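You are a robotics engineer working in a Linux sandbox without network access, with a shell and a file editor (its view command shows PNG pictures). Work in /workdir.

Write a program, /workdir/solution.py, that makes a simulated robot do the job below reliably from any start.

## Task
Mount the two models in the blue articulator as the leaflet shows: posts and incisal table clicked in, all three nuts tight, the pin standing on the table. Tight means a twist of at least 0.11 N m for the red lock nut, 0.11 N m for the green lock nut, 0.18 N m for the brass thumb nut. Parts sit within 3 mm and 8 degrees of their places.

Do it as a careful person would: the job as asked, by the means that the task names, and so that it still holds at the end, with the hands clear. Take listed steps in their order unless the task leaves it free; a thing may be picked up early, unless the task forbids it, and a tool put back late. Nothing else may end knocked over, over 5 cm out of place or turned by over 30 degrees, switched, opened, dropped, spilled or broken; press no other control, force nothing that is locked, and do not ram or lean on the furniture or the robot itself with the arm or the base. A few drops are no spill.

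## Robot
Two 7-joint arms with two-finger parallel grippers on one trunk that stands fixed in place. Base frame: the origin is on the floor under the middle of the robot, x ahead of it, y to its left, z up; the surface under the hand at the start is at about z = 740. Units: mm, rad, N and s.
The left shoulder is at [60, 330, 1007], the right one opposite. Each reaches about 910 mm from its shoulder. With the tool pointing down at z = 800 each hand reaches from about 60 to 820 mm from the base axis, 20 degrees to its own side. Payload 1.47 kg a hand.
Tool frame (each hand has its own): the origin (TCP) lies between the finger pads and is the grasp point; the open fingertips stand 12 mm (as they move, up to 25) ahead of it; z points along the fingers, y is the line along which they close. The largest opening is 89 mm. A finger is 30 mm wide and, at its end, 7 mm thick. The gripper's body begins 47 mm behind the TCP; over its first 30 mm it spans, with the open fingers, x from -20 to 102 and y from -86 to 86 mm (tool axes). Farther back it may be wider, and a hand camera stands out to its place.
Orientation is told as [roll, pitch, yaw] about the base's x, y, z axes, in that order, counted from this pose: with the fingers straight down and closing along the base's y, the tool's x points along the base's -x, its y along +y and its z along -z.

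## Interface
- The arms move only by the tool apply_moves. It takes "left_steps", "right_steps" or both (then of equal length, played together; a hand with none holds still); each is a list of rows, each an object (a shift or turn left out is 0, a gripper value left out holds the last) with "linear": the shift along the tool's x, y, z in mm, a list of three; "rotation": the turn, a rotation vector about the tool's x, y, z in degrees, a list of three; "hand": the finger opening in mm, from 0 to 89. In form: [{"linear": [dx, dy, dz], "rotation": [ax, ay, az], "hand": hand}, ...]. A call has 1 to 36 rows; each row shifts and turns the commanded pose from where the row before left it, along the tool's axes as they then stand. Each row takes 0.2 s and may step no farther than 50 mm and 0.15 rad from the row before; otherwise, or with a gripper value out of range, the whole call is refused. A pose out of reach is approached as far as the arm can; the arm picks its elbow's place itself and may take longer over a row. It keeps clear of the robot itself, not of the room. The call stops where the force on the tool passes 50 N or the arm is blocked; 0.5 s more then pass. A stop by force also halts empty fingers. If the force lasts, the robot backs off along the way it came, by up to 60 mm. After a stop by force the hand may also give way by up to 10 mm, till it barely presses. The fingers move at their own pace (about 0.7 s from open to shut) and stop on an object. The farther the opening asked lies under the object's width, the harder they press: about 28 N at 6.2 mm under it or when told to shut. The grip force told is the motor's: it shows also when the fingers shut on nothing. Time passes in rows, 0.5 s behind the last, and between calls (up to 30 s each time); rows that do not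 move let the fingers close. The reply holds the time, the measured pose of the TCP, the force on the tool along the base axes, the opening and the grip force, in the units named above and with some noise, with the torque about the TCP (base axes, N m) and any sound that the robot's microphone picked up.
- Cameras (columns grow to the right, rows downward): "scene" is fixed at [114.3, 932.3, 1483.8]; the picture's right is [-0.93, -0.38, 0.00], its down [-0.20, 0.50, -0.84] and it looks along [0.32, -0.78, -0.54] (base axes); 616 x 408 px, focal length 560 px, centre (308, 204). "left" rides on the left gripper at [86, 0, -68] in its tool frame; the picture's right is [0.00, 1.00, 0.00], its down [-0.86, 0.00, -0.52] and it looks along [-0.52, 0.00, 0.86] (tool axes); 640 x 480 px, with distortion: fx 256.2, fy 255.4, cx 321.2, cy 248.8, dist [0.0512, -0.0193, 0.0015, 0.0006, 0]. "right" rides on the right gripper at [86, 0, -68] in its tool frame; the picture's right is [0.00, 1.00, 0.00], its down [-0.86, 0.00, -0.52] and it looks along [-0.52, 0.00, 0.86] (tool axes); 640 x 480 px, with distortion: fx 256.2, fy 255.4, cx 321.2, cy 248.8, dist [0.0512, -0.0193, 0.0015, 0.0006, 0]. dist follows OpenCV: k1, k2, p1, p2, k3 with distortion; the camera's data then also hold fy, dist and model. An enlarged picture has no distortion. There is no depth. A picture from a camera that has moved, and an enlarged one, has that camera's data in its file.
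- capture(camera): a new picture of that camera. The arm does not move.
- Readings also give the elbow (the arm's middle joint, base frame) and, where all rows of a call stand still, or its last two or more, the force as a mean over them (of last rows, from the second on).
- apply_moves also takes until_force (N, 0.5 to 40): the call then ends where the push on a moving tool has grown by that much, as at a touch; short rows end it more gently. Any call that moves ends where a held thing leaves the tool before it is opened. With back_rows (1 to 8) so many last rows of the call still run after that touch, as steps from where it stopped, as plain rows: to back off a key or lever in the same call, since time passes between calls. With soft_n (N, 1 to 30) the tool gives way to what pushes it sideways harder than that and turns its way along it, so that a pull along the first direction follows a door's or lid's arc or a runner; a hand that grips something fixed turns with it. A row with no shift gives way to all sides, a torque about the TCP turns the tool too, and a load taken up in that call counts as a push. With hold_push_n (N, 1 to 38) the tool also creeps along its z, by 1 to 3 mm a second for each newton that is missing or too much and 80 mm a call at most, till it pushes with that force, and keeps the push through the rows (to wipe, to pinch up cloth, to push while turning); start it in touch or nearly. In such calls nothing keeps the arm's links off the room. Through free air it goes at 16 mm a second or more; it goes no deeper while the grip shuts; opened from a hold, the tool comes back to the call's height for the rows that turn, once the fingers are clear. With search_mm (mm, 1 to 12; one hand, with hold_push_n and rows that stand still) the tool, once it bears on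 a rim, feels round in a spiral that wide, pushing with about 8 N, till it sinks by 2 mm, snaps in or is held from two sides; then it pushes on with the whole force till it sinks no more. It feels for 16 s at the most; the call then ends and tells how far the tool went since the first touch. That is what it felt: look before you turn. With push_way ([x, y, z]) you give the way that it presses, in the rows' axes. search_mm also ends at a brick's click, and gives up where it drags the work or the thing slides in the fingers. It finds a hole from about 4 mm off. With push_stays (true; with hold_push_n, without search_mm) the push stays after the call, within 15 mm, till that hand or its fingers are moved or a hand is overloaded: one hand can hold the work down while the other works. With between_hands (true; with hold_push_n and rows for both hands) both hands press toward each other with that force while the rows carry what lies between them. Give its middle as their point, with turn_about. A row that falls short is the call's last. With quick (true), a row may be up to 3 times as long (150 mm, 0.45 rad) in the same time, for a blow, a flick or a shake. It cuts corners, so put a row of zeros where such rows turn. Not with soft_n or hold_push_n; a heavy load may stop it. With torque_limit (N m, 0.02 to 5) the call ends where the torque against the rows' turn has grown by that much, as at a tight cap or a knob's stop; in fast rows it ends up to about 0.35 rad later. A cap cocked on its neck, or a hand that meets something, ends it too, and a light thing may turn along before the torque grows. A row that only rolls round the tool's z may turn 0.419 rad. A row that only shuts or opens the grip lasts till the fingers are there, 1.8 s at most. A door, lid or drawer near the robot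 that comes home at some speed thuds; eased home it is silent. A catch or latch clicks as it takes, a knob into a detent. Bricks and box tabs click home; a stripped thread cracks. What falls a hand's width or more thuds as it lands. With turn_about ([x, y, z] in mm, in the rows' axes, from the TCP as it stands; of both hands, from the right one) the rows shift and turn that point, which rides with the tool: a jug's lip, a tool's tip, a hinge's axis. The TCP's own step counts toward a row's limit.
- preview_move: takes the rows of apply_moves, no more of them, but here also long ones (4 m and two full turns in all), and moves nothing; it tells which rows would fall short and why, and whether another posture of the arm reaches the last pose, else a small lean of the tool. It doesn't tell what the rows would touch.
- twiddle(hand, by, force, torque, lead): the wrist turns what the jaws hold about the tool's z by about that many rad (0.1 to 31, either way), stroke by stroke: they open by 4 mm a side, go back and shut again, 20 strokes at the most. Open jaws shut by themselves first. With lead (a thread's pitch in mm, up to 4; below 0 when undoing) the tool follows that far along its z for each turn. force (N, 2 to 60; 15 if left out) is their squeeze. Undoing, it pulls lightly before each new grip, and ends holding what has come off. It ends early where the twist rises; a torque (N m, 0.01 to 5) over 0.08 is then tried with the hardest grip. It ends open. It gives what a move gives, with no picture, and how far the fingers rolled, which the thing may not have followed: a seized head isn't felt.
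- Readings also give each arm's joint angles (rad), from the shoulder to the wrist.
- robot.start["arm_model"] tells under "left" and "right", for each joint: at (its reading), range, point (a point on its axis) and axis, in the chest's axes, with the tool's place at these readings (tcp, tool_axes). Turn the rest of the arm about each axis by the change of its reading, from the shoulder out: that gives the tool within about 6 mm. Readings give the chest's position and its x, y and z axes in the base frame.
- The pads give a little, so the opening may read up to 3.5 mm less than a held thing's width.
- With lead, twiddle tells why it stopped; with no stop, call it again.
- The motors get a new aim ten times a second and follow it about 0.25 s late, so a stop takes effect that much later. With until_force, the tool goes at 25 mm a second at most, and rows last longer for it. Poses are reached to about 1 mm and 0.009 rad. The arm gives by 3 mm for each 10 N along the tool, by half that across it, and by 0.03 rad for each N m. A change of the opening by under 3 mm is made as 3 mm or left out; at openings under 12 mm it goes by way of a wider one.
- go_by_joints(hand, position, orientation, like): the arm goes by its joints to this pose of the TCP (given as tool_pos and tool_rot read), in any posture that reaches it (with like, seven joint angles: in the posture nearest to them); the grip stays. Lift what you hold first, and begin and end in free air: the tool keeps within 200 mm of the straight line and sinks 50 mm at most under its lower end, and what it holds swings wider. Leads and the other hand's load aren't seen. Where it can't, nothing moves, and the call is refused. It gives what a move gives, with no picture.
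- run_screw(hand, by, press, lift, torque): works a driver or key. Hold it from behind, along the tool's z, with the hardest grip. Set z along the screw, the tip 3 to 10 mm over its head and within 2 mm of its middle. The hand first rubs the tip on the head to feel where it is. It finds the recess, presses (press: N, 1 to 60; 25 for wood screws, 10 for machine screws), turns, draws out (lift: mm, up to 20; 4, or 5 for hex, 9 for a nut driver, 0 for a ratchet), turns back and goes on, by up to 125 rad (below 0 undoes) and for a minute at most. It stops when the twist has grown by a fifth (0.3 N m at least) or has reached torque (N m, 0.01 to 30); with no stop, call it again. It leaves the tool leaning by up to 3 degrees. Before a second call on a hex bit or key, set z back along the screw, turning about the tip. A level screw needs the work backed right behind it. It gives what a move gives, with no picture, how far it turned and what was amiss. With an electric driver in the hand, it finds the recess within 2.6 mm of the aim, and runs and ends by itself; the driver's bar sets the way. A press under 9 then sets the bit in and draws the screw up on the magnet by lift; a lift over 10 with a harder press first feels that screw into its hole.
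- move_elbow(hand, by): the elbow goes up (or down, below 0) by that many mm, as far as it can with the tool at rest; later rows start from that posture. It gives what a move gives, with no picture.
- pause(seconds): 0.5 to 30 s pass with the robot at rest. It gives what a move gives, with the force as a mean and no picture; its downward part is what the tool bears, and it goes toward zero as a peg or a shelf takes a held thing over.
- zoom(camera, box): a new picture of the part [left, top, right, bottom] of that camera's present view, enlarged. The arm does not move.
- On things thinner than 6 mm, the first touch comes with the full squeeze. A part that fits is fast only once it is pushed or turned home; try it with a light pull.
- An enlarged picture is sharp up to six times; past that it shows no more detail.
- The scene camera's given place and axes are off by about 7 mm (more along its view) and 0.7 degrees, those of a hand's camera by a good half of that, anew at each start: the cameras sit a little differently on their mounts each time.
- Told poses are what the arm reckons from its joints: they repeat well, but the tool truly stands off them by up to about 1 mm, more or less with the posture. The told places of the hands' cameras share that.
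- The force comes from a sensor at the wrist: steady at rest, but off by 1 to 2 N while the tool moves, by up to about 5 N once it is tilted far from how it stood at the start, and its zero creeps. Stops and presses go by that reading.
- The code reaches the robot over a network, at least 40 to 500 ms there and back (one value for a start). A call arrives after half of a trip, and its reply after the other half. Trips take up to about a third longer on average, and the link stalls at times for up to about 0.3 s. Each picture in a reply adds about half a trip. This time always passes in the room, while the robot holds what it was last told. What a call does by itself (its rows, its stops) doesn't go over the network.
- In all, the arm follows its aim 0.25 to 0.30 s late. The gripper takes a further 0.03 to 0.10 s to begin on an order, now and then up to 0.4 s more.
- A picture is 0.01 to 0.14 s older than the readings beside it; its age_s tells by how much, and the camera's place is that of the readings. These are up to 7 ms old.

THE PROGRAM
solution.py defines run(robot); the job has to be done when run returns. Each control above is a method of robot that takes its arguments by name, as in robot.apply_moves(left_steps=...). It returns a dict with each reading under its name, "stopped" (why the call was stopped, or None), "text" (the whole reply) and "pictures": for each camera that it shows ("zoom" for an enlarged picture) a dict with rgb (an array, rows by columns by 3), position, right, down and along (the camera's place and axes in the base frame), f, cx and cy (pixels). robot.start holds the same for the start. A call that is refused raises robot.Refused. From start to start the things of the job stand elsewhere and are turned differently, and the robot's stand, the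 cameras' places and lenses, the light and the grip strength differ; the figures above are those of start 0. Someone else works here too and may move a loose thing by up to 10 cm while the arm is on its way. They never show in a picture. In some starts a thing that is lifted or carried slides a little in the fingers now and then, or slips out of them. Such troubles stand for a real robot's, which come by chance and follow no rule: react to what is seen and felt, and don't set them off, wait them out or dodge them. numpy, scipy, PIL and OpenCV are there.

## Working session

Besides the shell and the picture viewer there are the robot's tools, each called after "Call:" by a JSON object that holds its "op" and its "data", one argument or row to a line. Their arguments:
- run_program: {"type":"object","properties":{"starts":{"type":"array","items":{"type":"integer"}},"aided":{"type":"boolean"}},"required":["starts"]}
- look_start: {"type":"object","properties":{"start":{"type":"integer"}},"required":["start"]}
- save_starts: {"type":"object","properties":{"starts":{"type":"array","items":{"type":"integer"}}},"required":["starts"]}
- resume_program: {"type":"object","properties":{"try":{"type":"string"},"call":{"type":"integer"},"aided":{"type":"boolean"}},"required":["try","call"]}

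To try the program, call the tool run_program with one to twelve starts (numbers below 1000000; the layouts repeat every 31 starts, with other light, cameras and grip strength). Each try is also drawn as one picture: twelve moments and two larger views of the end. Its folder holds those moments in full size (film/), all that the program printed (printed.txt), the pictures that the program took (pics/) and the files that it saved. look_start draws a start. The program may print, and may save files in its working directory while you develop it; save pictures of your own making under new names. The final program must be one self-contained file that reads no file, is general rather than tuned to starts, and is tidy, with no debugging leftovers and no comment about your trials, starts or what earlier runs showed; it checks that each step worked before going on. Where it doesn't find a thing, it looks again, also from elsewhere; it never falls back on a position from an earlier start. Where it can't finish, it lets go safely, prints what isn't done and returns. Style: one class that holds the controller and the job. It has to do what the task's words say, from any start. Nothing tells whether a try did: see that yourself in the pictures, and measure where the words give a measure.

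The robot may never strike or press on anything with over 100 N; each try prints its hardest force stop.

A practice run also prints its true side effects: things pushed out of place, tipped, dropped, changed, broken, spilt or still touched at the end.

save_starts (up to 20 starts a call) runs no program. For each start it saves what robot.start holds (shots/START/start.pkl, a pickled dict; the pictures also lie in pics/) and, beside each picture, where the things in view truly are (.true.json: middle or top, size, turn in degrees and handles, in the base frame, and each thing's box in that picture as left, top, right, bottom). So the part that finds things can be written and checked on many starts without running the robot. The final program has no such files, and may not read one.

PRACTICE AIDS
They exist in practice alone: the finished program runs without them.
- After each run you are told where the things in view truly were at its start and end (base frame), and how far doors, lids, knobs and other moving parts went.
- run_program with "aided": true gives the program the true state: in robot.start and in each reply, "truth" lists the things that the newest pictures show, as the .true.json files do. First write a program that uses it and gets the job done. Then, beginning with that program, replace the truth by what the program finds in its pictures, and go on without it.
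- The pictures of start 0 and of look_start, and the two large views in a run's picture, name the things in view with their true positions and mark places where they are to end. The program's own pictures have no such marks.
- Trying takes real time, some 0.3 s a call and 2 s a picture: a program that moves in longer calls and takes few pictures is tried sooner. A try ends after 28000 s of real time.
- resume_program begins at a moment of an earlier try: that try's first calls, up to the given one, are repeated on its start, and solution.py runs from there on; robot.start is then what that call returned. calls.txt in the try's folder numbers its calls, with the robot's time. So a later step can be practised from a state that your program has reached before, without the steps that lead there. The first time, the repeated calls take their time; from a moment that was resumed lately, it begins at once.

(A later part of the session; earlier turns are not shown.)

Call:
{"op": "run_program", "data": {
  "starts": [150,151,152,153,154,155,156,160,162,164,166,168],
  "aided": true
}}

```text
start 150: the program ran to its end; ended at 2589 s after 1021 calls; force stops 0; side effects: none; picture: runs/048_start150/film.png
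truly, at the start (base frame, mm): articulator frame middle [621.0, -3.0, 750.0], turned -84.0 degrees; incisal pin middle [661.0, 129.0, 789.0], turned -111.0 degrees; black mounting plate middle [765.0, 43.0, 746.0], turned -17.0 degrees; white mounting plate middle [550.0, 149.0, 755.0], turned -174.0 degrees; yellow lower model middle [458.0, 194.0, 752.0], turned 126.0 degrees; purple bite record middle [432.0, -178.0, 744.0], turned -167.0 degrees; green upper model middle [426.0, -58.0, 754.0], turned -12.0 degrees; upper arm middle [621.0, -228.0, 748.0], turned 94.0 degrees; red post middle [681.0, 171.0, 793.0], turned -111.0 degrees; red lock nut middle [699.0, -133.0, 747.0], turned -79.0 degrees; green post middle [699.0, 220.0, 793.0], turned -111.0 degrees; green lock nut middle [688.0, -347.0, 747.0], turned 135.0 degrees; incisal table middle [557.0, -131.0, 747.0], turned -176.0 degrees; brass thumb nut middle [376.0, -308.0, 747.0], turned 46.0 degrees; small steel ring middle [549.0, 345.0, 767.0], turned -90.0 degrees; premolar die middle [569.0, -384.0, 763.0], turned -90.0 degrees
truly, at the end (base frame, mm): articulator frame middle [613.0, -1.0, 750.0], turned -84.0 degrees; incisal pin middle [558.0, -7.0, 810.0], turned -45.0 degrees; black mounting plate middle [620.0, -1.0, 758.0], turned 95.0 degrees; white mounting plate middle [620.0, -2.0, 824.0], turned -90.0 degrees; yellow lower model middle [619.0, -2.0, 772.0], turned -86.0 degrees; purple bite record middle [616.0, -2.0, 784.0], turned -87.0 degrees; green upper model middle [619.0, -2.0, 800.0], turned -89.0 degrees; upper arm middle [611.0, -2.0, 825.0], turned -85.0 degrees; red post middle [668.0, 50.0, 791.0], turned -84.0 degrees; red lock nut middle [675.0, 51.0, 833.0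], turned -112.0 degrees; green post middle [677.0, -42.0, 791.0], turned -84.0 degrees; green lock nut middle [684.0, -41.0, 833.0], turned -61.0 degrees; incisal table middle [558.0, -7.0, 760.0], turned -85.0 degrees; brass thumb nut middle [620.0, -2.0, 832.0], turned -21.0 degrees; left incisor segment middle [570.0, -486.0, 765.0], turned -90.0 degrees; large steel ring middle [549.0, 425.0, 767.0], turned -90.0 degrees
All parts are mounted.
VERDICT 2.0 mm (brass nut), 6 deg (white plate)
t=2588.4 real=3281 calls=1019; FLIP black plate 179; #157 shift [-10.   0.] []; #169 aside black plate; #216 hunt black plate True lean 180; #216 aside black plate; #229 fly short 110 mm; #254 hunt black plate True lean 179; #254 aside black plate; #298 hunt black plate True lean 0; #328 pick failed incisal table; #334 survey ['incisal table']; #338 pick failed incisal table; #504 fly short 77 mm; #537 hunt green post True lean 90; #537 set_in failed green post; #537 review; #542 aside green post; #570 hunt green post True lean 90; #623 survey ['rack']; #631 pick failed red post; #644 held red post 0.72 33mm 2deg; #776 aside red nut; #943 DROP pin 0.9; #970 hunt pin True lean 86; #970 set_in failed pin; #970 review

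start 151: the program ran to its end; ended at 1788 s after 712 calls; force stops 0; side effects: none; picture: runs/048_start151/film.png
truly, at the start (base frame, mm): articulator frame middle [563.0, -44.0, 750.0], turned -90.0 degrees; incisal pin middle [684.0, 127.0, 789.0], turned -88.0 degrees; black mounting plate middle [688.0, 8.0, 746.0], turned -32.0 degrees; white mounting plate middle [330.0, 94.0, 755.0], turned -81.0 degrees; yellow lower model middle [578.0, 252.0, 752.0], turned 146.0 degrees; purple bite record middle [530.0, -193.0, 744.0], turned 106.0 degrees; green upper model middle [545.0, 137.0, 754.0], turned -179.0 degrees; upper arm middle [679.0, -254.0, 748.0], turned -63.0 degrees; red post middle [686.0, 174.0, 793.0], turned -88.0 degrees; red lock nut middle [691.0, -86.0, 747.0], turned 16.0 degrees; green post middle [684.0, 226.0, 793.0], turned -88.0 degrees; green lock nut middle [644.0, -142.0, 747.0], turned -63.0 degrees; incisal table middle [472.0, 81.0, 747.0], turned 134.0 degrees; brass thumb nut middle [440.0, -69.0, 747.0], turned -90.0 degrees; small steel ring middle [499.0, 345.0, 767.0], turned -90.0 degrees; yellow silicone ring middle [584.0, 345.0, 767.0], turned -90.0 degrees
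truly, at the end (base frame, mm): articulator frame middle [565.0, -43.0, 750.0], turned -90.0 degrees; incisal pin middle [579.0, -1.0, 783.0], turned -93.0 degrees; black mounting plate middle [572.0, -43.0, 758.0], turned -91.0 degrees; white mounting plate middle [572.0, -42.0, 824.0], turned -96.0 degrees; yellow lower model middle [571.0, -43.0, 772.0], turned -91.0 degrees; purple bite record middle [567.0, -43.0, 784.0], turned -93.0 degrees; green upper model middle [570.0, -42.0, 800.0], turned -95.0 degrees; upper arm middle [563.0, -42.0, 825.0], turned -91.0 degrees; red post middle [625.0, 2.0, 791.0], turned -90.0 degrees; red lock nut middle [632.0, 2.0, 833.0], turned -38.0 degrees; green post middle [624.0, -90.0, 791.0], turned -90.0 degrees; green lock nut middle [631.0, -90.0, 833.0], turned -62.0 degrees; incisal table middle [510.0, -43.0, 760.0], turned 180.0 degrees; brass thumb nut middle [572.0, -42.0, 832.0], turned -38.0 degrees; left incisor segment middle [520.0, -486.0, 765.0], turned -90.0 degrees; bridge die middle [519.0, -452.0, 763.0], turned -90.0 degrees
Stopped: cannot get hold of the pin. Not done: pin
VERDICT 1.5 mm (brass nut), 6 deg (white plate)
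t=1787.6 real=2237 calls=712; FLIP black plate 179; #167 aside black plate; #214 hunt black plate True lean 0; #320 pick failed bite record; #323 survey ['bite record']; #327 pick failed bite record; #685 DROP pin 0.7; #709 hunt pin True lean 16; #709 set_in failed pin; #709 review; #709 aside pin

start 152: the program ran to its end; ended at 2316 s after 841 calls; force stops 0; side effects: none; picture: runs/048_start152/film.png
truly, at the start (base frame, mm): articulator frame middle [533.0, -123.0, 750.0], turned -78.0 degrees; incisal pin middle [684.0, -52.0, 789.0], turned -81.0 degrees; black mounting plate middle [364.0, -167.0, 746.0], turned 155.0 degrees; white mounting plate middle [540.0, 10.0, 755.0], turned 7.0 degrees; yellow lower model middle [445.0, 8.0, 752.0], turned -61.0 degrees; purple bite record middle [604.0, -282.0, 744.0], turned 151.0 degrees; green upper model middle [436.0, -283.0, 754.0], turned 113.0 degrees; upper arm middle [652.0, -415.0, 748.0], turned -117.0 degrees; red post middle [680.0, -6.0, 793.0], turned -81.0 degrees; red lock nut middle [492.0, -395.0, 747.0], turned -89.0 degrees; green post middle [671.0, 46.0, 793.0], turned -81.0 degrees; green lock nut middle [696.0, -306.0, 747.0], turned 176.0 degrees; incisal table middle [666.0, -197.0, 747.0], turned -144.0 degrees; brass thumb nut middle [444.0, -442.0, 747.0], turned 174.0 degrees; premolar die middle [519.0, -534.0, 763.0], turned -90.0 degrees; three-tooth segment middle [520.0, -568.0, 765.0], turned -90.0 degrees
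truly, at the end (base frame, mm): articulator frame middle [534.0, -123.0, 750.0], turned -78.0 degrees; incisal pin middle [479.0, -135.0, 810.0], turned 46.0 degrees; black mounting plate middle [540.0, -123.0, 758.0], turned -78.0 degrees; white mounting plate middle [541.0, -122.0, 824.0], turned -82.0 degrees; yellow lower model middle [539.0, -123.0, 772.0], turned -80.0 degrees; purple bite record middle [537.0, -123.0, 784.0], turned -81.0 degrees; green upper model middle [540.0, -123.0, 800.0], turned -82.0 degrees; upper arm middle [533.0, -124.0, 825.0], turned -78.0 degrees; red post middle [582.0, -66.0, 791.0], turned -78.0 degrees; red lock nut middle [589.0, -64.0, 833.0], turned -17.0 degrees; green post middle [602.0, -156.0, 791.0], turned -78.0 degrees; green lock nut middle [609.0, -154.0, 833.0], turned 68.0 degrees; incisal table middle [480.0, -135.0, 760.0], turned -168.0 degrees; brass thumb nut middle [541.0, -122.0, 832.0], turned -61.0 degrees; premolar die middle [519.0, -534.0, 763.0], turned -90.0 degrees; three-tooth segment middle [520.0, -568.0, 765.0], turned -90.0 degrees
All parts are mounted.
VERDICT 1.6 mm (upper model), 4 deg (upper model)
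t=2315.8 real=2834 calls=839; FLIP black plate 179; #285 aside black plate; #334 hunt black plate True lean 0; #759 DROP pin 0.6; #788 hunt pin True lean 86; #788 set_in failed pin; #788 review; #797 pick failed pin; #813 held pin 0.80 14mm 7deg

start 153: the program ran to its end; ended at 1825 s after 728 calls; force stops 0; side effects: none; picture: runs/048_start153/film.png
truly, at the start (base frame, mm): articulator frame middle [621.0, -63.0, 750.0], turned -19.0 degrees; incisal pin middle [767.0, 67.0, 789.0], turned -79.0 degrees; black mounting plate middle [479.0, 70.0, 746.0], turned 125.0 degrees; white mounting plate middle [434.0, 188.0, 755.0], turned -18.0 degrees; yellow lower model middle [605.0, 101.0, 752.0], turned -152.0 degrees; purple bite record middle [458.0, -350.0, 744.0], turned -32.0 degrees; green upper model middle [450.0, -35.0, 754.0], turned -85.0 degrees; upper arm middle [703.0, -296.0, 748.0], turned 137.0 degrees; red post middle [760.0, 114.0, 793.0], turned -79.0 degrees; red lock nut middle [550.0, -189.0, 747.0], turned 179.0 degrees; green post middle [750.0, 165.0, 793.0], turned -79.0 degrees; green lock nut middle [767.0, -172.0, 747.0], turned 54.0 degrees; incisal table middle [450.0, -209.0, 747.0], turned -86.0 degrees; brass thumb nut middle [354.0, -289.0, 747.0], turned 22.0 degrees; small steel ring middle [549.0, 295.0, 767.0], turned -90.0 degrees; yellow silicone ring middle [634.0, 295.0, 767.0], turned -90.0 degrees
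truly, at the end (base frame, mm): articulator frame middle [612.0, -72.0, 750.0], turned -18.0 degrees; incisal pin middle [594.0, -124.0, 810.0], turned 119.0 degrees; black mounting plate middle [615.0, -66.0, 758.0], turned -18.0 degrees; white mounting plate middle [614.0, -65.0, 824.0], turned -23.0 degrees; yellow lower model middle [615.0, -67.0, 772.0], turned -19.0 degrees; purple bite record middle [613.0, -69.0, 784.0], turned -21.0 degrees; green upper model middle [614.0, -66.0, 800.0], turned -23.0 degrees; upper arm middle [611.0, -73.0, 825.0], turned -19.0 degrees; red post middle [587.0, -1.0, 791.0], turned -18.0 degrees; red lock nut middle [589.0, 6.0, 833.0], turned -79.0 degrees; green post middle [674.0, -29.0, 791.0], turned -18.0 degrees; green lock nut middle [676.0, -22.0, 833.0], turned 12.0 degrees; incisal table middle [595.0, -124.0, 760.0], turned -18.0 degrees; brass thumb nut middle [614.0, -65.0, 832.0], turned 26.0 degrees; left incisor segment middle [570.0, -536.0, 765.0], turned -90.0 degrees; bridge die middle [569.0, -502.0, 763.0], turned -90.0 degrees
All parts are mounted.
VERDICT 1.4 mm (lower model), 5 deg (white plate)
t=1824.7 real=2094 calls=728; #70 shift [-10. -10.] []; #271 aside green post; #281 pick failed green post; #281 aside green post; #323 search green post; #360 DROP red post 0.1; #385 hunt red post True lean 90; #385 set_in failed red post; #385 aside red post; #433 search red post; #485 aside green nut; #662 DROP pin 0.8; #691 hunt pin True lean 84; #691 set_in failed pin; #691 review

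start 154: the program ran to its end; ended at 1576 s after 647 calls; force stops 0; side effects: none; picture: runs/048_start154/film.png
truly, at the start (base frame, mm): articulator frame middle [604.0, -88.0, 750.0], turned -109.0 degrees; incisal pin middle [701.0, 41.0, 789.0], turned -83.0 degrees; black mounting plate middle [486.0, 130.0, 746.0], turned 75.0 degrees; white mounting plate middle [574.0, 183.0, 755.0], turned -109.0 degrees; yellow lower model middle [419.0, 15.0, 752.0], turned -102.0 degrees; purple bite record middle [459.0, -263.0, 744.0], turned 32.0 degrees; green upper model middle [400.0, -103.0, 754.0], turned 126.0 degrees; upper arm middle [622.0, -332.0, 748.0], turned -91.0 degrees; red post middle [698.0, 88.0, 793.0], turned -83.0 degrees; red lock nut middle [329.0, -11.0, 747.0], turned 23.0 degrees; green post middle [692.0, 140.0, 793.0], turned -83.0 degrees; green lock nut middle [675.0, -227.0, 747.0], turned -177.0 degrees; incisal table middle [735.0, -93.0, 747.0], turned 46.0 degrees; brass thumb nut middle [565.0, 60.0, 747.0], turned 150.0 degrees; small steel ring middle [499.0, 295.0, 767.0], turned -90.0 degrees; yellow silicone ring middle [584.0, 295.0, 767.0], turned -90.0 degrees
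truly, at the end (base frame, mm): articulator frame middle [605.0, -88.0, 750.0], turned -109.0 degrees; incisal pin middle [552.0, -70.0, 810.0], turned -104.0 degrees; black mounting plate middle [611.0, -90.0, 758.0], turned 70.0 degrees; white mounting plate middle [611.0, -91.0, 824.0], turned -115.0 degrees; yellow lower model middle [610.0, -90.0, 772.0], turned -111.0 degrees; purple bite record middle [607.0, -89.0, 784.0], turned -113.0 degrees; green upper model middle [610.0, -91.0, 800.0], turned -114.0 degrees; upper arm middle [603.0, -88.0, 825.0], turned -110.0 degrees; red post middle [676.0, -64.0, 791.0], turned -109.0 degrees; red lock nut middle [683.0, -67.0, 833.0], turned 126.0 degrees; green post middle [646.0, -151.0, 791.0], turned -109.0 degrees; green lock nut middle [653.0, -153.0, 833.0], turned 167.0 degrees; incisal table middle [553.0, -70.0, 760.0], turned 71.0 degrees; brass thumb nut middle [611.0, -91.0, 832.0], turned 31.0 degrees; left incisor segment middle [520.0, -536.0, 765.0], turned -90.0 degrees; bridge die middle [519.0, -502.0, 763.0], turned -90.0 degrees
All parts are mounted.
VERDICT 1.5 mm (upper model), 6 deg (white plate)
t=1575.5 real=1961 calls=647; #258 DROP green post 0.8; #283 hunt green post True lean 90; #283 set_in failed green post; #283 review; #287 aside green post; #333 search green post; #587 DROP pin 0.5; #614 hunt pin True lean 86; #614 set_in failed pin; #614 review

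start 155: the program ran to its end; ended at 1584 s after 630 calls; force stops 0; side effects: none; picture: runs/048_start155/film.png
truly, at the start (base frame, mm): articulator frame middle [556.0, -58.0, 750.0], turned -84.0 degrees; incisal pin middle [695.0, 70.0, 789.0], turned -105.0 degrees; black mounting plate middle [565.0, 76.0, 746.0], turned -110.0 degrees; white mounting plate middle [596.0, 182.0, 755.0], turned -55.0 degrees; yellow lower model middle [397.0, 199.0, 752.0], turned 79.0 degrees; purple bite record middle [401.0, -307.0, 744.0], turned 52.0 degrees; green upper model middle [722.0, -86.0, 754.0], turned -23.0 degrees; upper arm middle [618.0, -246.0, 748.0], turned 172.0 degrees; red post middle [710.0, 114.0, 793.0], turned -105.0 degrees; red lock nut middle [421.0, -68.0, 747.0], turned 64.0 degrees; green post middle [723.0, 165.0, 793.0], turned -105.0 degrees; green lock nut middle [467.0, 70.0, 747.0], turned 162.0 degrees; incisal table middle [506.0, -157.0, 747.0], turned -2.0 degrees; brass thumb nut middle [361.0, -57.0, 747.0], turned 157.0 degrees; premolar die middle [519.0, -384.0, 763.0], turned -90.0 degrees; three-tooth segment middle [519.0, -419.0, 765.0], turned -90.0 degrees
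truly, at the end (base frame, mm): articulator frame middle [556.0, -57.0, 750.0], turned -84.0 degrees; incisal pin middle [500.0, -64.0, 810.0], turned -48.0 degrees; black mounting plate middle [563.0, -57.0, 758.0], turned -85.0 degrees; white mounting plate middle [562.0, -58.0, 824.0], turned -89.0 degrees; yellow lower model middle [562.0, -58.0, 772.0], turned -86.0 degrees; purple bite record middle [559.0, -58.0, 784.0], turned -88.0 degrees; green upper model middle [561.0, -57.0, 800.0], turned -89.0 degrees; upper arm middle [554.0, -59.0, 825.0], turned -84.0 degrees; red post middle [611.0, -6.0, 791.0], turned -84.0 degrees; red lock nut middle [618.0, -5.0, 833.0], turned 123.0 degrees; green post middle [620.0, -97.0, 791.0], turned -84.0 degrees; green lock nut middle [628.0, -97.0, 833.0], turned 108.0 degrees; incisal table middle [501.0, -63.0, 760.0], turned 6.0 degrees; brass thumb nut middle [562.0, -58.0, 832.0], turned -54.0 degrees; left incisor segment middle [519.0, -486.0, 765.0], turned -90.0 degrees; bridge die middle [519.0, -452.0, 763.0], turned -90.0 degrees
All parts are mounted.
VERDICT 2.1 mm (upper arm), 5 deg (white plate)
t=1583.6 real=2039 calls=630; #244 DROP green post 0.9; #282 hunt green post True lean 81; #282 set_in failed green post; #282 review; #286 aside green post; #573 DROP pin 0.2; #597 hunt pin True lean 84; #597 set_in failed pin

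start 156: the program ran to its end; ended at 2817 s after 1112 calls; force stops 0; side effects: none; picture: runs/048_start156/film.png
truly, at the start (base frame, mm): articulator frame middle [698.0, -184.0, 750.0], turned -94.0 degrees; incisal pin middle [809.0, 18.0, 789.0], turned -62.0 degrees; black mounting plate middle [509.0, -201.0, 746.0], turned 110.0 degrees; white mounting plate middle [594.0, -74.0, 755.0], turned 8.0 degrees; yellow lower model middle [473.0, 47.0, 752.0], turned -131.0 degrees; purple bite record middle [656.0, -465.0, 744.0], turned 171.0 degrees; green upper model middle [668.0, 62.0, 754.0], turned 28.0 degrees; upper arm middle [754.0, -354.0, 748.0], turned -91.0 degrees; red post middle [789.0, 60.0, 793.0], turned -62.0 degrees; red lock nut middle [595.0, -294.0, 747.0], turned 19.0 degrees; green post middle [765.0, 106.0, 793.0], turned -62.0 degrees; green lock nut middle [489.0, -350.0, 747.0], turned 19.0 degrees; incisal table middle [521.0, -479.0, 747.0], turned -144.0 degrees; brass thumb nut middle [488.0, -127.0, 747.0], turned -92.0 degrees; small steel ring middle [599.0, 195.0, 767.0], turned -90.0 degrees; premolar die middle [619.0, -534.0, 763.0], turned -90.0 degrees
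truly, at the end (base frame, mm): articulator frame middle [652.0, -192.0, 750.0], turned -95.0 degrees; incisal pin middle [677.0, -148.0, 756.0], turned 33.0 degrees; black mounting plate middle [659.0, -193.0, 758.0], turned -96.0 degrees; white mounting plate middle [659.0, -193.0, 824.0], turned 79.0 degrees; yellow lower model middle [658.0, -193.0, 772.0], turned -96.0 degrees; purple bite record middle [655.0, -193.0, 784.0], turned -98.0 degrees; green upper model middle [657.0, -193.0, 800.0], turned -100.0 degrees; upper arm middle [650.0, -192.0, 825.0], turned -96.0 degrees; red post middle [716.0, -152.0, 791.0], turned -95.0 degrees; red lock nut middle [723.0, -153.0, 833.0], turned -17.0 degrees; green post middle [707.0, -243.0, 791.0], turned -95.0 degrees; green lock nut middle [715.0, -244.0, 833.0], turned -46.0 degrees; incisal table middle [597.0, -187.0, 760.0], turned 84.0 degrees; brass thumb nut middle [659.0, -193.0, 832.0], turned -135.0 degrees; premolar die middle [619.0, -534.0, 763.0], turned -90.0 degrees; three-tooth segment middle [620.0, -568.0, 765.0], turned -90.0 degrees
Stopped: cannot find the pin. Not done: pin
VERDICT 1.3 mm (red nut), 6 deg (white plate)
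t=2817.1 real=3165 calls=1112; FLIP black plate 179; #178 shift [-45. -10.] []; #191 aside black plate; #204 fly short 74 mm; #227 hunt black plate True lean 179; #227 aside black plate; #274 hunt black plate True lean 0; #386 aside upper model; #725 DROP pin 0.7; #772 hunt pin False lean 0; #820 hunt pin False lean 0; #868 hunt pin False lean 0; #921 hunt pin False lean 0; #970 hunt pin False lean 0; #1018 hunt pin False lean 0; #1064 hunt pin False lean 0; #1109 hunt pin False lean 0

start 160: the program ran to its end; ended at 2105 s after 846 calls; force stops 0; side effects: none; picture: runs/048_start160/film.png
truly, at the start (base frame, mm): articulator frame middle [563.0, -93.0, 750.0], turned -92.0 degrees; incisal pin middle [706.0, -36.0, 789.0], turned -86.0 degrees; black mounting plate middle [393.0, -90.0, 746.0], turned -176.0 degrees; white mounting plate middle [560.0, 167.0, 755.0], turned -149.0 degrees; yellow lower model middle [350.0, 44.0, 752.0], turned -104.0 degrees; purple bite record middle [472.0, -258.0, 744.0], turned -96.0 degrees; green upper model middle [499.0, 74.0, 754.0], turned -83.0 degrees; upper arm middle [668.0, -333.0, 748.0], turned -17.0 degrees; red post middle [706.0, 11.0, 793.0], turned -86.0 degrees; red lock nut middle [447.0, -177.0, 747.0], turned -3.0 degrees; green post middle [703.0, 63.0, 793.0], turned -86.0 degrees; green lock nut middle [573.0, 46.0, 747.0], turned -115.0 degrees; incisal table middle [632.0, -202.0, 747.0], turned 165.0 degrees; brass thumb nut middle [355.0, -205.0, 747.0], turned -67.0 degrees; small steel ring middle [499.0, 245.0, 767.0], turned -90.0 degrees; yellow silicone ring middle [584.0, 245.0, 767.0], turned -90.0 degrees
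truly, at the end (base frame, mm): articulator frame middle [564.0, -92.0, 750.0], turned -92.0 degrees; incisal pin middle [715.0, -73.0, 745.0], turned -92.0 degrees; black mounting plate middle [570.0, -93.0, 758.0], turned -93.0 degrees; white mounting plate middle [570.0, -94.0, 824.0], turned -97.0 degrees; yellow lower model middle [569.0, -93.0, 772.0], turned -94.0 degrees; purple bite record middle [566.0, -93.0, 784.0], turned -96.0 degrees; green upper model middle [569.0, -94.0, 800.0], turned -97.0 degrees; upper arm middle [562.0, -93.0, 825.0], turned -92.0 degrees; red post middle [625.0, -49.0, 791.0], turned -92.0 degrees; red lock nut middle [633.0, -49.0, 833.0], turned -66.0 degrees; green post middle [621.0, -141.0, 791.0], turned -93.0 degrees; green lock nut middle [629.0, -141.0, 833.0], turned -172.0 degrees; incisal table middle [508.0, -90.0, 760.0], turned 178.0 degrees; brass thumb nut middle [570.0, -94.0, 832.0], turned -115.0 degrees; three-tooth segment middle [520.0, -518.0, 765.0], turned -90.0 degrees; bridge die middle [519.0, -552.0, 763.0], turned -90.0 degrees
Stopped: cannot get hold of the pin. Not done: pin
VERDICT 2.1 mm (upper model), 5 deg (upper model)
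t=2104.9 real=2358 calls=846; #315 DROP red post 0.9; #350 hunt red post True lean 90; #350 set_in failed red post; #350 review; #354 aside red post; #401 hunt red post True lean 90; #410 pick failed red post; #410 aside red post; #413 pick failed red post; #420 pick failed red post; #420 aside red post; #465 hunt red post True lean 90; #465 aside red post; #473 pick failed red post; #473 aside red post; #708 pick failed pin; #718 DROP pin 0.7; #770 hunt pin False lean 0; #815 hunt pin False lean 0; #839 hunt pin True lean 85; #839 set_in failed pin; #839 review; #844 aside pin

start 162: the program ran to its end; ended at 1813 s after 754 calls; force stops 0; side effects: none; picture: runs/048_start162/film.png
truly, at the start (base frame, mm): articulator frame middle [601.0, -82.0, 750.0], turned -87.0 degrees; incisal pin middle [753.0, -6.0, 789.0], turned -94.0 degrees; black mounting plate middle [434.0, -90.0, 746.0], turned 143.0 degrees; white mounting plate middle [594.0, 196.0, 755.0], turned 0.0 degrees; yellow lower model middle [383.0, 113.0, 752.0], turned -110.0 degrees; purple bite record middle [394.0, -214.0, 744.0], turned -69.0 degrees; green upper model middle [608.0, 54.0, 754.0], turned 64.0 degrees; upper arm middle [740.0, -293.0, 748.0], turned -90.0 degrees; red post middle [759.0, 41.0, 793.0], turned -94.0 degrees; red lock nut middle [591.0, -182.0, 747.0], turned 39.0 degrees; green post middle [762.0, 93.0, 793.0], turned -94.0 degrees; green lock nut middle [631.0, -338.0, 747.0], turned 128.0 degrees; incisal table middle [536.0, -240.0, 747.0], turned 0.0 degrees; brass thumb nut middle [471.0, 59.0, 747.0], turned -78.0 degrees; small steel ring middle [549.0, 295.0, 767.0], turned -90.0 degrees; large steel ring middle [549.0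, 375.0, 767.0], turned -90.0 degrees
truly, at the end (base frame, mm): articulator frame middle [481.0, -41.0, 750.0], turned -91.0 degrees; incisal pin middle [424.0, -36.0, 813.0], turned -87.0 degrees; black mounting plate middle [488.0, -41.0, 758.0], turned -91.0 degrees; white mounting plate middle [487.0, -38.0, 829.0], turned -96.0 degrees; yellow lower model middle [487.0, -42.0, 772.0], turned -92.0 degrees; purple bite record middle [484.0, -42.0, 784.0], turned -94.0 degrees; green upper model middle [487.0, -42.0, 800.0], turned -95.0 degrees; upper arm middle [479.0, -37.0, 830.0], turned -91.0 degrees; red post middle [541.0, 4.0, 791.0], turned -91.0 degrees; red lock nut middle [548.0, 4.0, 833.0], turned 42.0 degrees; green post middle [539.0, -88.0, 791.0], turned -91.0 degrees; green lock nut middle [547.0, -88.0, 833.0], turned 170.0 degrees; incisal table middle [425.0, -40.0, 760.0], turned -1.0 degrees; brass thumb nut middle [488.0, -38.0, 837.0], turned -58.0 degrees; left incisor segment middle [570.0, -536.0, 765.0], turned -90.0 degrees; bridge die middle [569.0, -502.0, 763.0], turned -90.0 degrees
Stopped: cannot find the frame. Not done: pin
VERDICT 7.2 mm (upper arm), 5 deg (white plate)
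t=1813.0 real=2087 calls=754; #171 pick failed bite record; #177 survey ['bite record']; #182 pick failed bite record; #272 DROP green post 0.3; #299 hunt green post True lean 90; #299 set_in failed green post; #313 held green post 0.65 5mm 5deg; #321 search green post; #424 hunt upper arm True lean 0; #424 set_in failed upper arm; #608 DROP pin 1.0; #634 hunt pin True lean 3; #634 set_in failed pin; #634 review; #634 aside pin; #647 held pin 0.63 5mm 3deg; #697 hunt pin True lean 5; #697 review; #702 survey ['frame']; #725 survey ['frame']

start 164: the program ran to its end; ended at 1882 s after 795 calls; force stops 0; side effects: none; picture: runs/048_start164/film.png
truly, at the start (base frame, mm): articulator frame middle [629.0, -24.0, 750.0], turned -98.0 degrees; incisal pin middle [758.0, 102.0, 789.0], turned -77.0 degrees; black mounting plate middle [625.0, 137.0, 746.0], turned 171.0 degrees; white mounting plate middle [630.0, 229.0, 755.0], turned -46.0 degrees; yellow lower model middle [451.0, 229.0, 752.0], turned -156.0 degrees; purple bite record middle [459.0, -169.0, 744.0], turned 45.0 degrees; green upper model middle [472.0, -27.0, 754.0], turned -41.0 degrees; upper arm middle [694.0, -207.0, 748.0], turned -138.0 degrees; red post middle [750.0, 148.0, 793.0], turned -77.0 degrees; red lock nut middle [430.0, 136.0, 747.0], turned 16.0 degrees; green post middle [738.0, 198.0, 793.0], turned -77.0 degrees; green lock nut middle [744.0, 11.0, 747.0], turned 71.0 degrees; incisal table middle [400.0, -277.0, 747.0], turned -152.0 degrees; brass thumb nut middle [349.0, -164.0, 747.0], turned -15.0 degrees; premolar die middle [569.0, -384.0, 763.0], turned -90.0 degrees; three-tooth segment middle [570.0, -418.0, 765.0], turned -90.0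 degrees
truly, at the end (base frame, mm): articulator frame middle [618.0, -17.0, 750.0], turned -90.0 degrees; incisal pin middle [564.0, -17.0, 810.0], turned -59.0 degrees; black mounting plate middle [625.0, -17.0, 758.0], turned 90.0 degrees; white mounting plate middle [625.0, -18.0, 824.0], turned -95.0 degrees; yellow lower model middle [624.0, -18.0, 772.0], turned -92.0 degrees; purple bite record middle [621.0, -18.0, 784.0], turned -93.0 degrees; green upper model middle [624.0, -18.0, 800.0], turned -94.0 degrees; upper arm middle [616.0, -18.0, 825.0], turned -90.0 degrees; red post middle [677.0, 29.0, 791.0], turned -90.0 degrees; red lock nut middle [685.0, 29.0, 833.0], turned 17.0 degrees; green post middle [678.0, -63.0, 791.0], turned -90.0 degrees; green lock nut middle [685.0, -63.0, 833.0], turned 103.0 degrees; incisal table middle [563.0, -18.0, 760.0], turned -179.0 degrees; brass thumb nut middle [625.0, -18.0, 832.0], turned -112.0 degrees; left incisor segment middle [570.0, -486.0, 765.0], turned -90.0 degrees; large steel ring middle [549.0, 425.0, 767.0], turned -90.0 degrees
All parts are mounted.
VERDICT 1.6 mm (pin), 5 deg (white plate)
t=1881.6 real=2279 calls=795; #74 shift [-15.  10.] []; #378 aside green nut; #589 DROP pin 0.3; #613 hunt pin True lean 86; #613 set_in failed pin; #613 review; #619 aside pin; #695 hunt pin False lean 90; #717 hunt pin True lean 87; #724 pick failed pin; #741 held pin 0.65 12mm 6deg; #766 held pin 0.83 6mm 4deg

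start 166: the program ran to its end; ended at 2252 s after 853 calls; force stops 0; side effects: none; picture: runs/048_start166/film.png
truly, at the start (base frame, mm): articulator frame middle [559.0, -208.0, 750.0], turned -83.0 degrees; incisal pin middle [587.0, -53.0, 789.0], turned -112.0 degrees; black mounting plate middle [382.0, -264.0, 746.0], turned 126.0 degrees; white mounting plate middle [728.0, -223.0, 755.0], turned -173.0 degrees; yellow lower model middle [434.0, 101.0, 752.0], turned 57.0 degrees; purple bite record middle [410.0, -417.0, 744.0], turned 152.0 degrees; green upper model middle [430.0, -14.0, 754.0], turned -143.0 degrees; upper arm middle [626.0, -387.0, 748.0], turned 22.0 degrees; red post middle [606.0, -11.0, 793.0], turned -112.0 degrees; red lock nut middle [418.0, -176.0, 747.0], turned -111.0 degrees; green post middle [626.0, 38.0, 793.0], turned -112.0 degrees; green lock nut middle [430.0, -117.0, 747.0], turned 166.0 degrees; incisal table middle [503.0, -377.0, 747.0], turned -8.0 degrees; brass thumb nut middle [729.0, -60.0, 747.0], turned -98.0 degrees; small steel ring middle [499.0, 195.0, 767.0], turned -90.0 degrees; post rack middle [604.0, -9.0, 752.0], turned -112.0 degrees
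truly, at the end (base frame, mm): articulator frame middle [559.0, -207.0, 750.0], turned -83.0 degrees; incisal pin middle [504.0, -213.0, 810.0], turned 54.0 degrees; black mounting plate middle [566.0, -206.0, 758.0], turned -84.0 degrees; white mounting plate middle [565.0, -205.0, 824.0], turned 92.0 degrees; yellow lower model middle [564.0, -206.0, 772.0], turned -84.0 degrees; purple bite record middle [561.0, -206.0, 784.0], turned -85.0 degrees; green upper model middle [564.0, -205.0, 800.0], turned -88.0 degrees; upper arm middle [556.0, -206.0, 825.0], turned -83.0 degrees; red post middle [613.0, -154.0, 791.0], turned -83.0 degrees; red lock nut middle [620.0, -154.0, 833.0], turned -134.0 degrees; green post middle [624.0, -246.0, 791.0], turned -83.0 degrees; green lock nut middle [631.0, -245.0, 833.0], turned -155.0 degrees; incisal table middle [504.0, -214.0, 760.0], turned 7.0 degrees; brass thumb nut middle [565.0, -205.0, 832.0], turned -10.0 degrees; premolar die middle [519.0, -534.0, 763.0], turned -90.0 degrees; three-tooth segment middle [520.0, -568.0, 765.0], turned -90.0 degrees
All parts are mounted.
VERDICT 1.9 mm (upper arm), 5 deg (upper model)
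t=2251.2 real=2683 calls=853; #267 DROP green post 0.3; #292 hunt green post True lean 85; #292 set_in failed green post; #292 aside green post; #338 hunt green post True lean 87; #338 aside green post; #346 pick failed green post; #346 aside green post; #358 held green post 0.68 7mm 7deg; #396 hunt green post True lean 81; #396 pick failed green post; #396 aside green post; #432 held green post 0.48 6mm 3deg; #435 held green post 0.60 6mm 3deg; #441 search green post; #625 aside brass nut; #698 survey ['rack']; #729 hunt pin True lean 115; #729 pick failed pin; #729 aside pin; #736 pick failed pin; #736 review; #739 aside pin; #748 DROP pin 0.2; #773 hunt pin True lean 120; #773 aside pin; #819 hunt pin True lean 87; #8

start 168: the program ran to its end; ended at 2728 s after 1055 calls; force stops 0; side effects: none; picture: runs/048_start168/film.png
truly, at the start (base frame, mm): articulator frame middle [615.0, 12.0, 750.0], turned -96.0 degrees; incisal pin middle [709.0, 214.0, 789.0], turned -96.0 degrees; black mounting plate middle [451.0, 182.0, 746.0], turned 55.0 degrees; white mounting plate middle [748.0, 78.0, 755.0], turned 97.0 degrees; yellow lower model middle [513.0, 281.0, 752.0], turned 28.0 degrees; purple bite record middle [753.0, -5.0, 744.0], turned 10.0 degrees; green upper model middle [614.0, 144.0, 754.0], turned -175.0 degrees; upper arm middle [652.0, -223.0, 748.0], turned -10.0 degrees; red post middle [717.0, 260.0, 793.0], turned -96.0 degrees; red lock nut middle [542.0, -156.0, 747.0], turned -145.0 degrees; green post middle [722.0, 312.0, 793.0], turned -96.0 degrees; green lock nut middle [505.0, 105.0, 747.0], turned 168.0 degrees; incisal table middle [449.0, -69.0, 747.0], turned 58.0 degrees; brass thumb nut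 middle [445.0, -228.0, 747.0], turned 34.0 degrees; blue sprue base middle [549.0, 745.0, 751.0], turned -90.0 degrees; ring carrier middle [599.0, 610.0, 747.0], turned -90.0 degrees
truly, at the end (base frame, mm): articulator frame middle [616.0, 11.0, 750.0], turned -97.0 degrees; incisal pin middle [560.0, 19.0, 810.0], turned -68.0 degrees; black mounting plate middle [622.0, 11.0, 758.0], turned 83.0 degrees; white mounting plate middle [621.0, 11.0, 824.0], turned 78.0 degrees; yellow lower model middle [621.0, 11.0, 772.0], turned -97.0 degrees; purple bite record middle [618.0, 11.0, 784.0], turned -99.0 degrees; green upper model middle [621.0, 11.0, 800.0], turned -102.0 degrees; upper arm middle [613.0, 12.0, 825.0], turned -97.0 degrees; red post middle [681.0, 49.0, 791.0], turned -97.0 degrees; red lock nut middle [688.0, 48.0, 833.0], turned -151.0 degrees; green post middle [669.0, -42.0, 791.0], turned -97.0 degrees; green lock nut middle [676.0, -43.0, 833.0], turned -134.0 degrees; incisal table middle [561.0, 18.0, 760.0], turned 83.0 degrees; brass thumb nut middle [621.0, 11.0, 832.0], turned -48.0 degrees; large steel ring middle [549.0, 475.0, 767.0], turned -90.0 degrees; left incisor segment middle [569.0, -436.0, 765.0], turned -90.0 degrees
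All parts are mounted.
VERDICT 1.9 mm (brass nut), 5 deg (white plate)
t=2727.6 real=3039 calls=1055; #165 aside bite record; #199 hunt bite record True lean 0; #199 review; #204 aside bite record; #214 fly short 236 mm; #236 hunt bite record True lean 0; #236 review; #242 aside bite record; #255 held bite record 0.58 5mm 2deg; #298 hunt bite record True lean 0; #298 set_in failed bite record; #346 aside white plate; #409 DROP green post 0.3; #433 hunt green post True lean 119; #433 set_in failed green post; #433 aside green post; #467 hunt green post True lean 87; #467 aside green post; #512 hunt green post True lean 87; #512 aside green post; #520 pick failed green post; #520 aside green post; #531 held green post 0.61 2mm 6deg; #569 hunt green post True lean 81; #569 pick failed green pos
```

```bash
cd /workdir && cat build.sh && wc -l src/*.py && ls runs | tail -30
```

```text
#!/bin/bash
# usage: build.sh [experiment.py]
cd /workdir
if [ -n "$1" ]; then cat src/a_geo.py src/b_parts.py src/c_*.py src/d_dev.py "$1" > solution.py; else cat src/a_geo.py src/b_parts.py src/c_*.py src/e_run.py > solution.py; fi
python3 -m py_compile solution.py
   483 src/a_geo.py
   245 src/b_parts.py
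   979 src/c_job.py
   142 src/d_dev.py
     4 src/e_run.py
  1853 total
046_start130
046_start131
046_start132
046_start133
046_start134
046_start135
046_start136
046_start137
046_start140
046_start141
047_start142
047_start143
047_start144
047_start145
047_start146
047_start147
047_start148
047_start149
048_start150
048_start151
048_start152
048_start153
048_start154
048_start155
048_start156
048_start160
048_start162
048_start164
048_start166
048_start168
```

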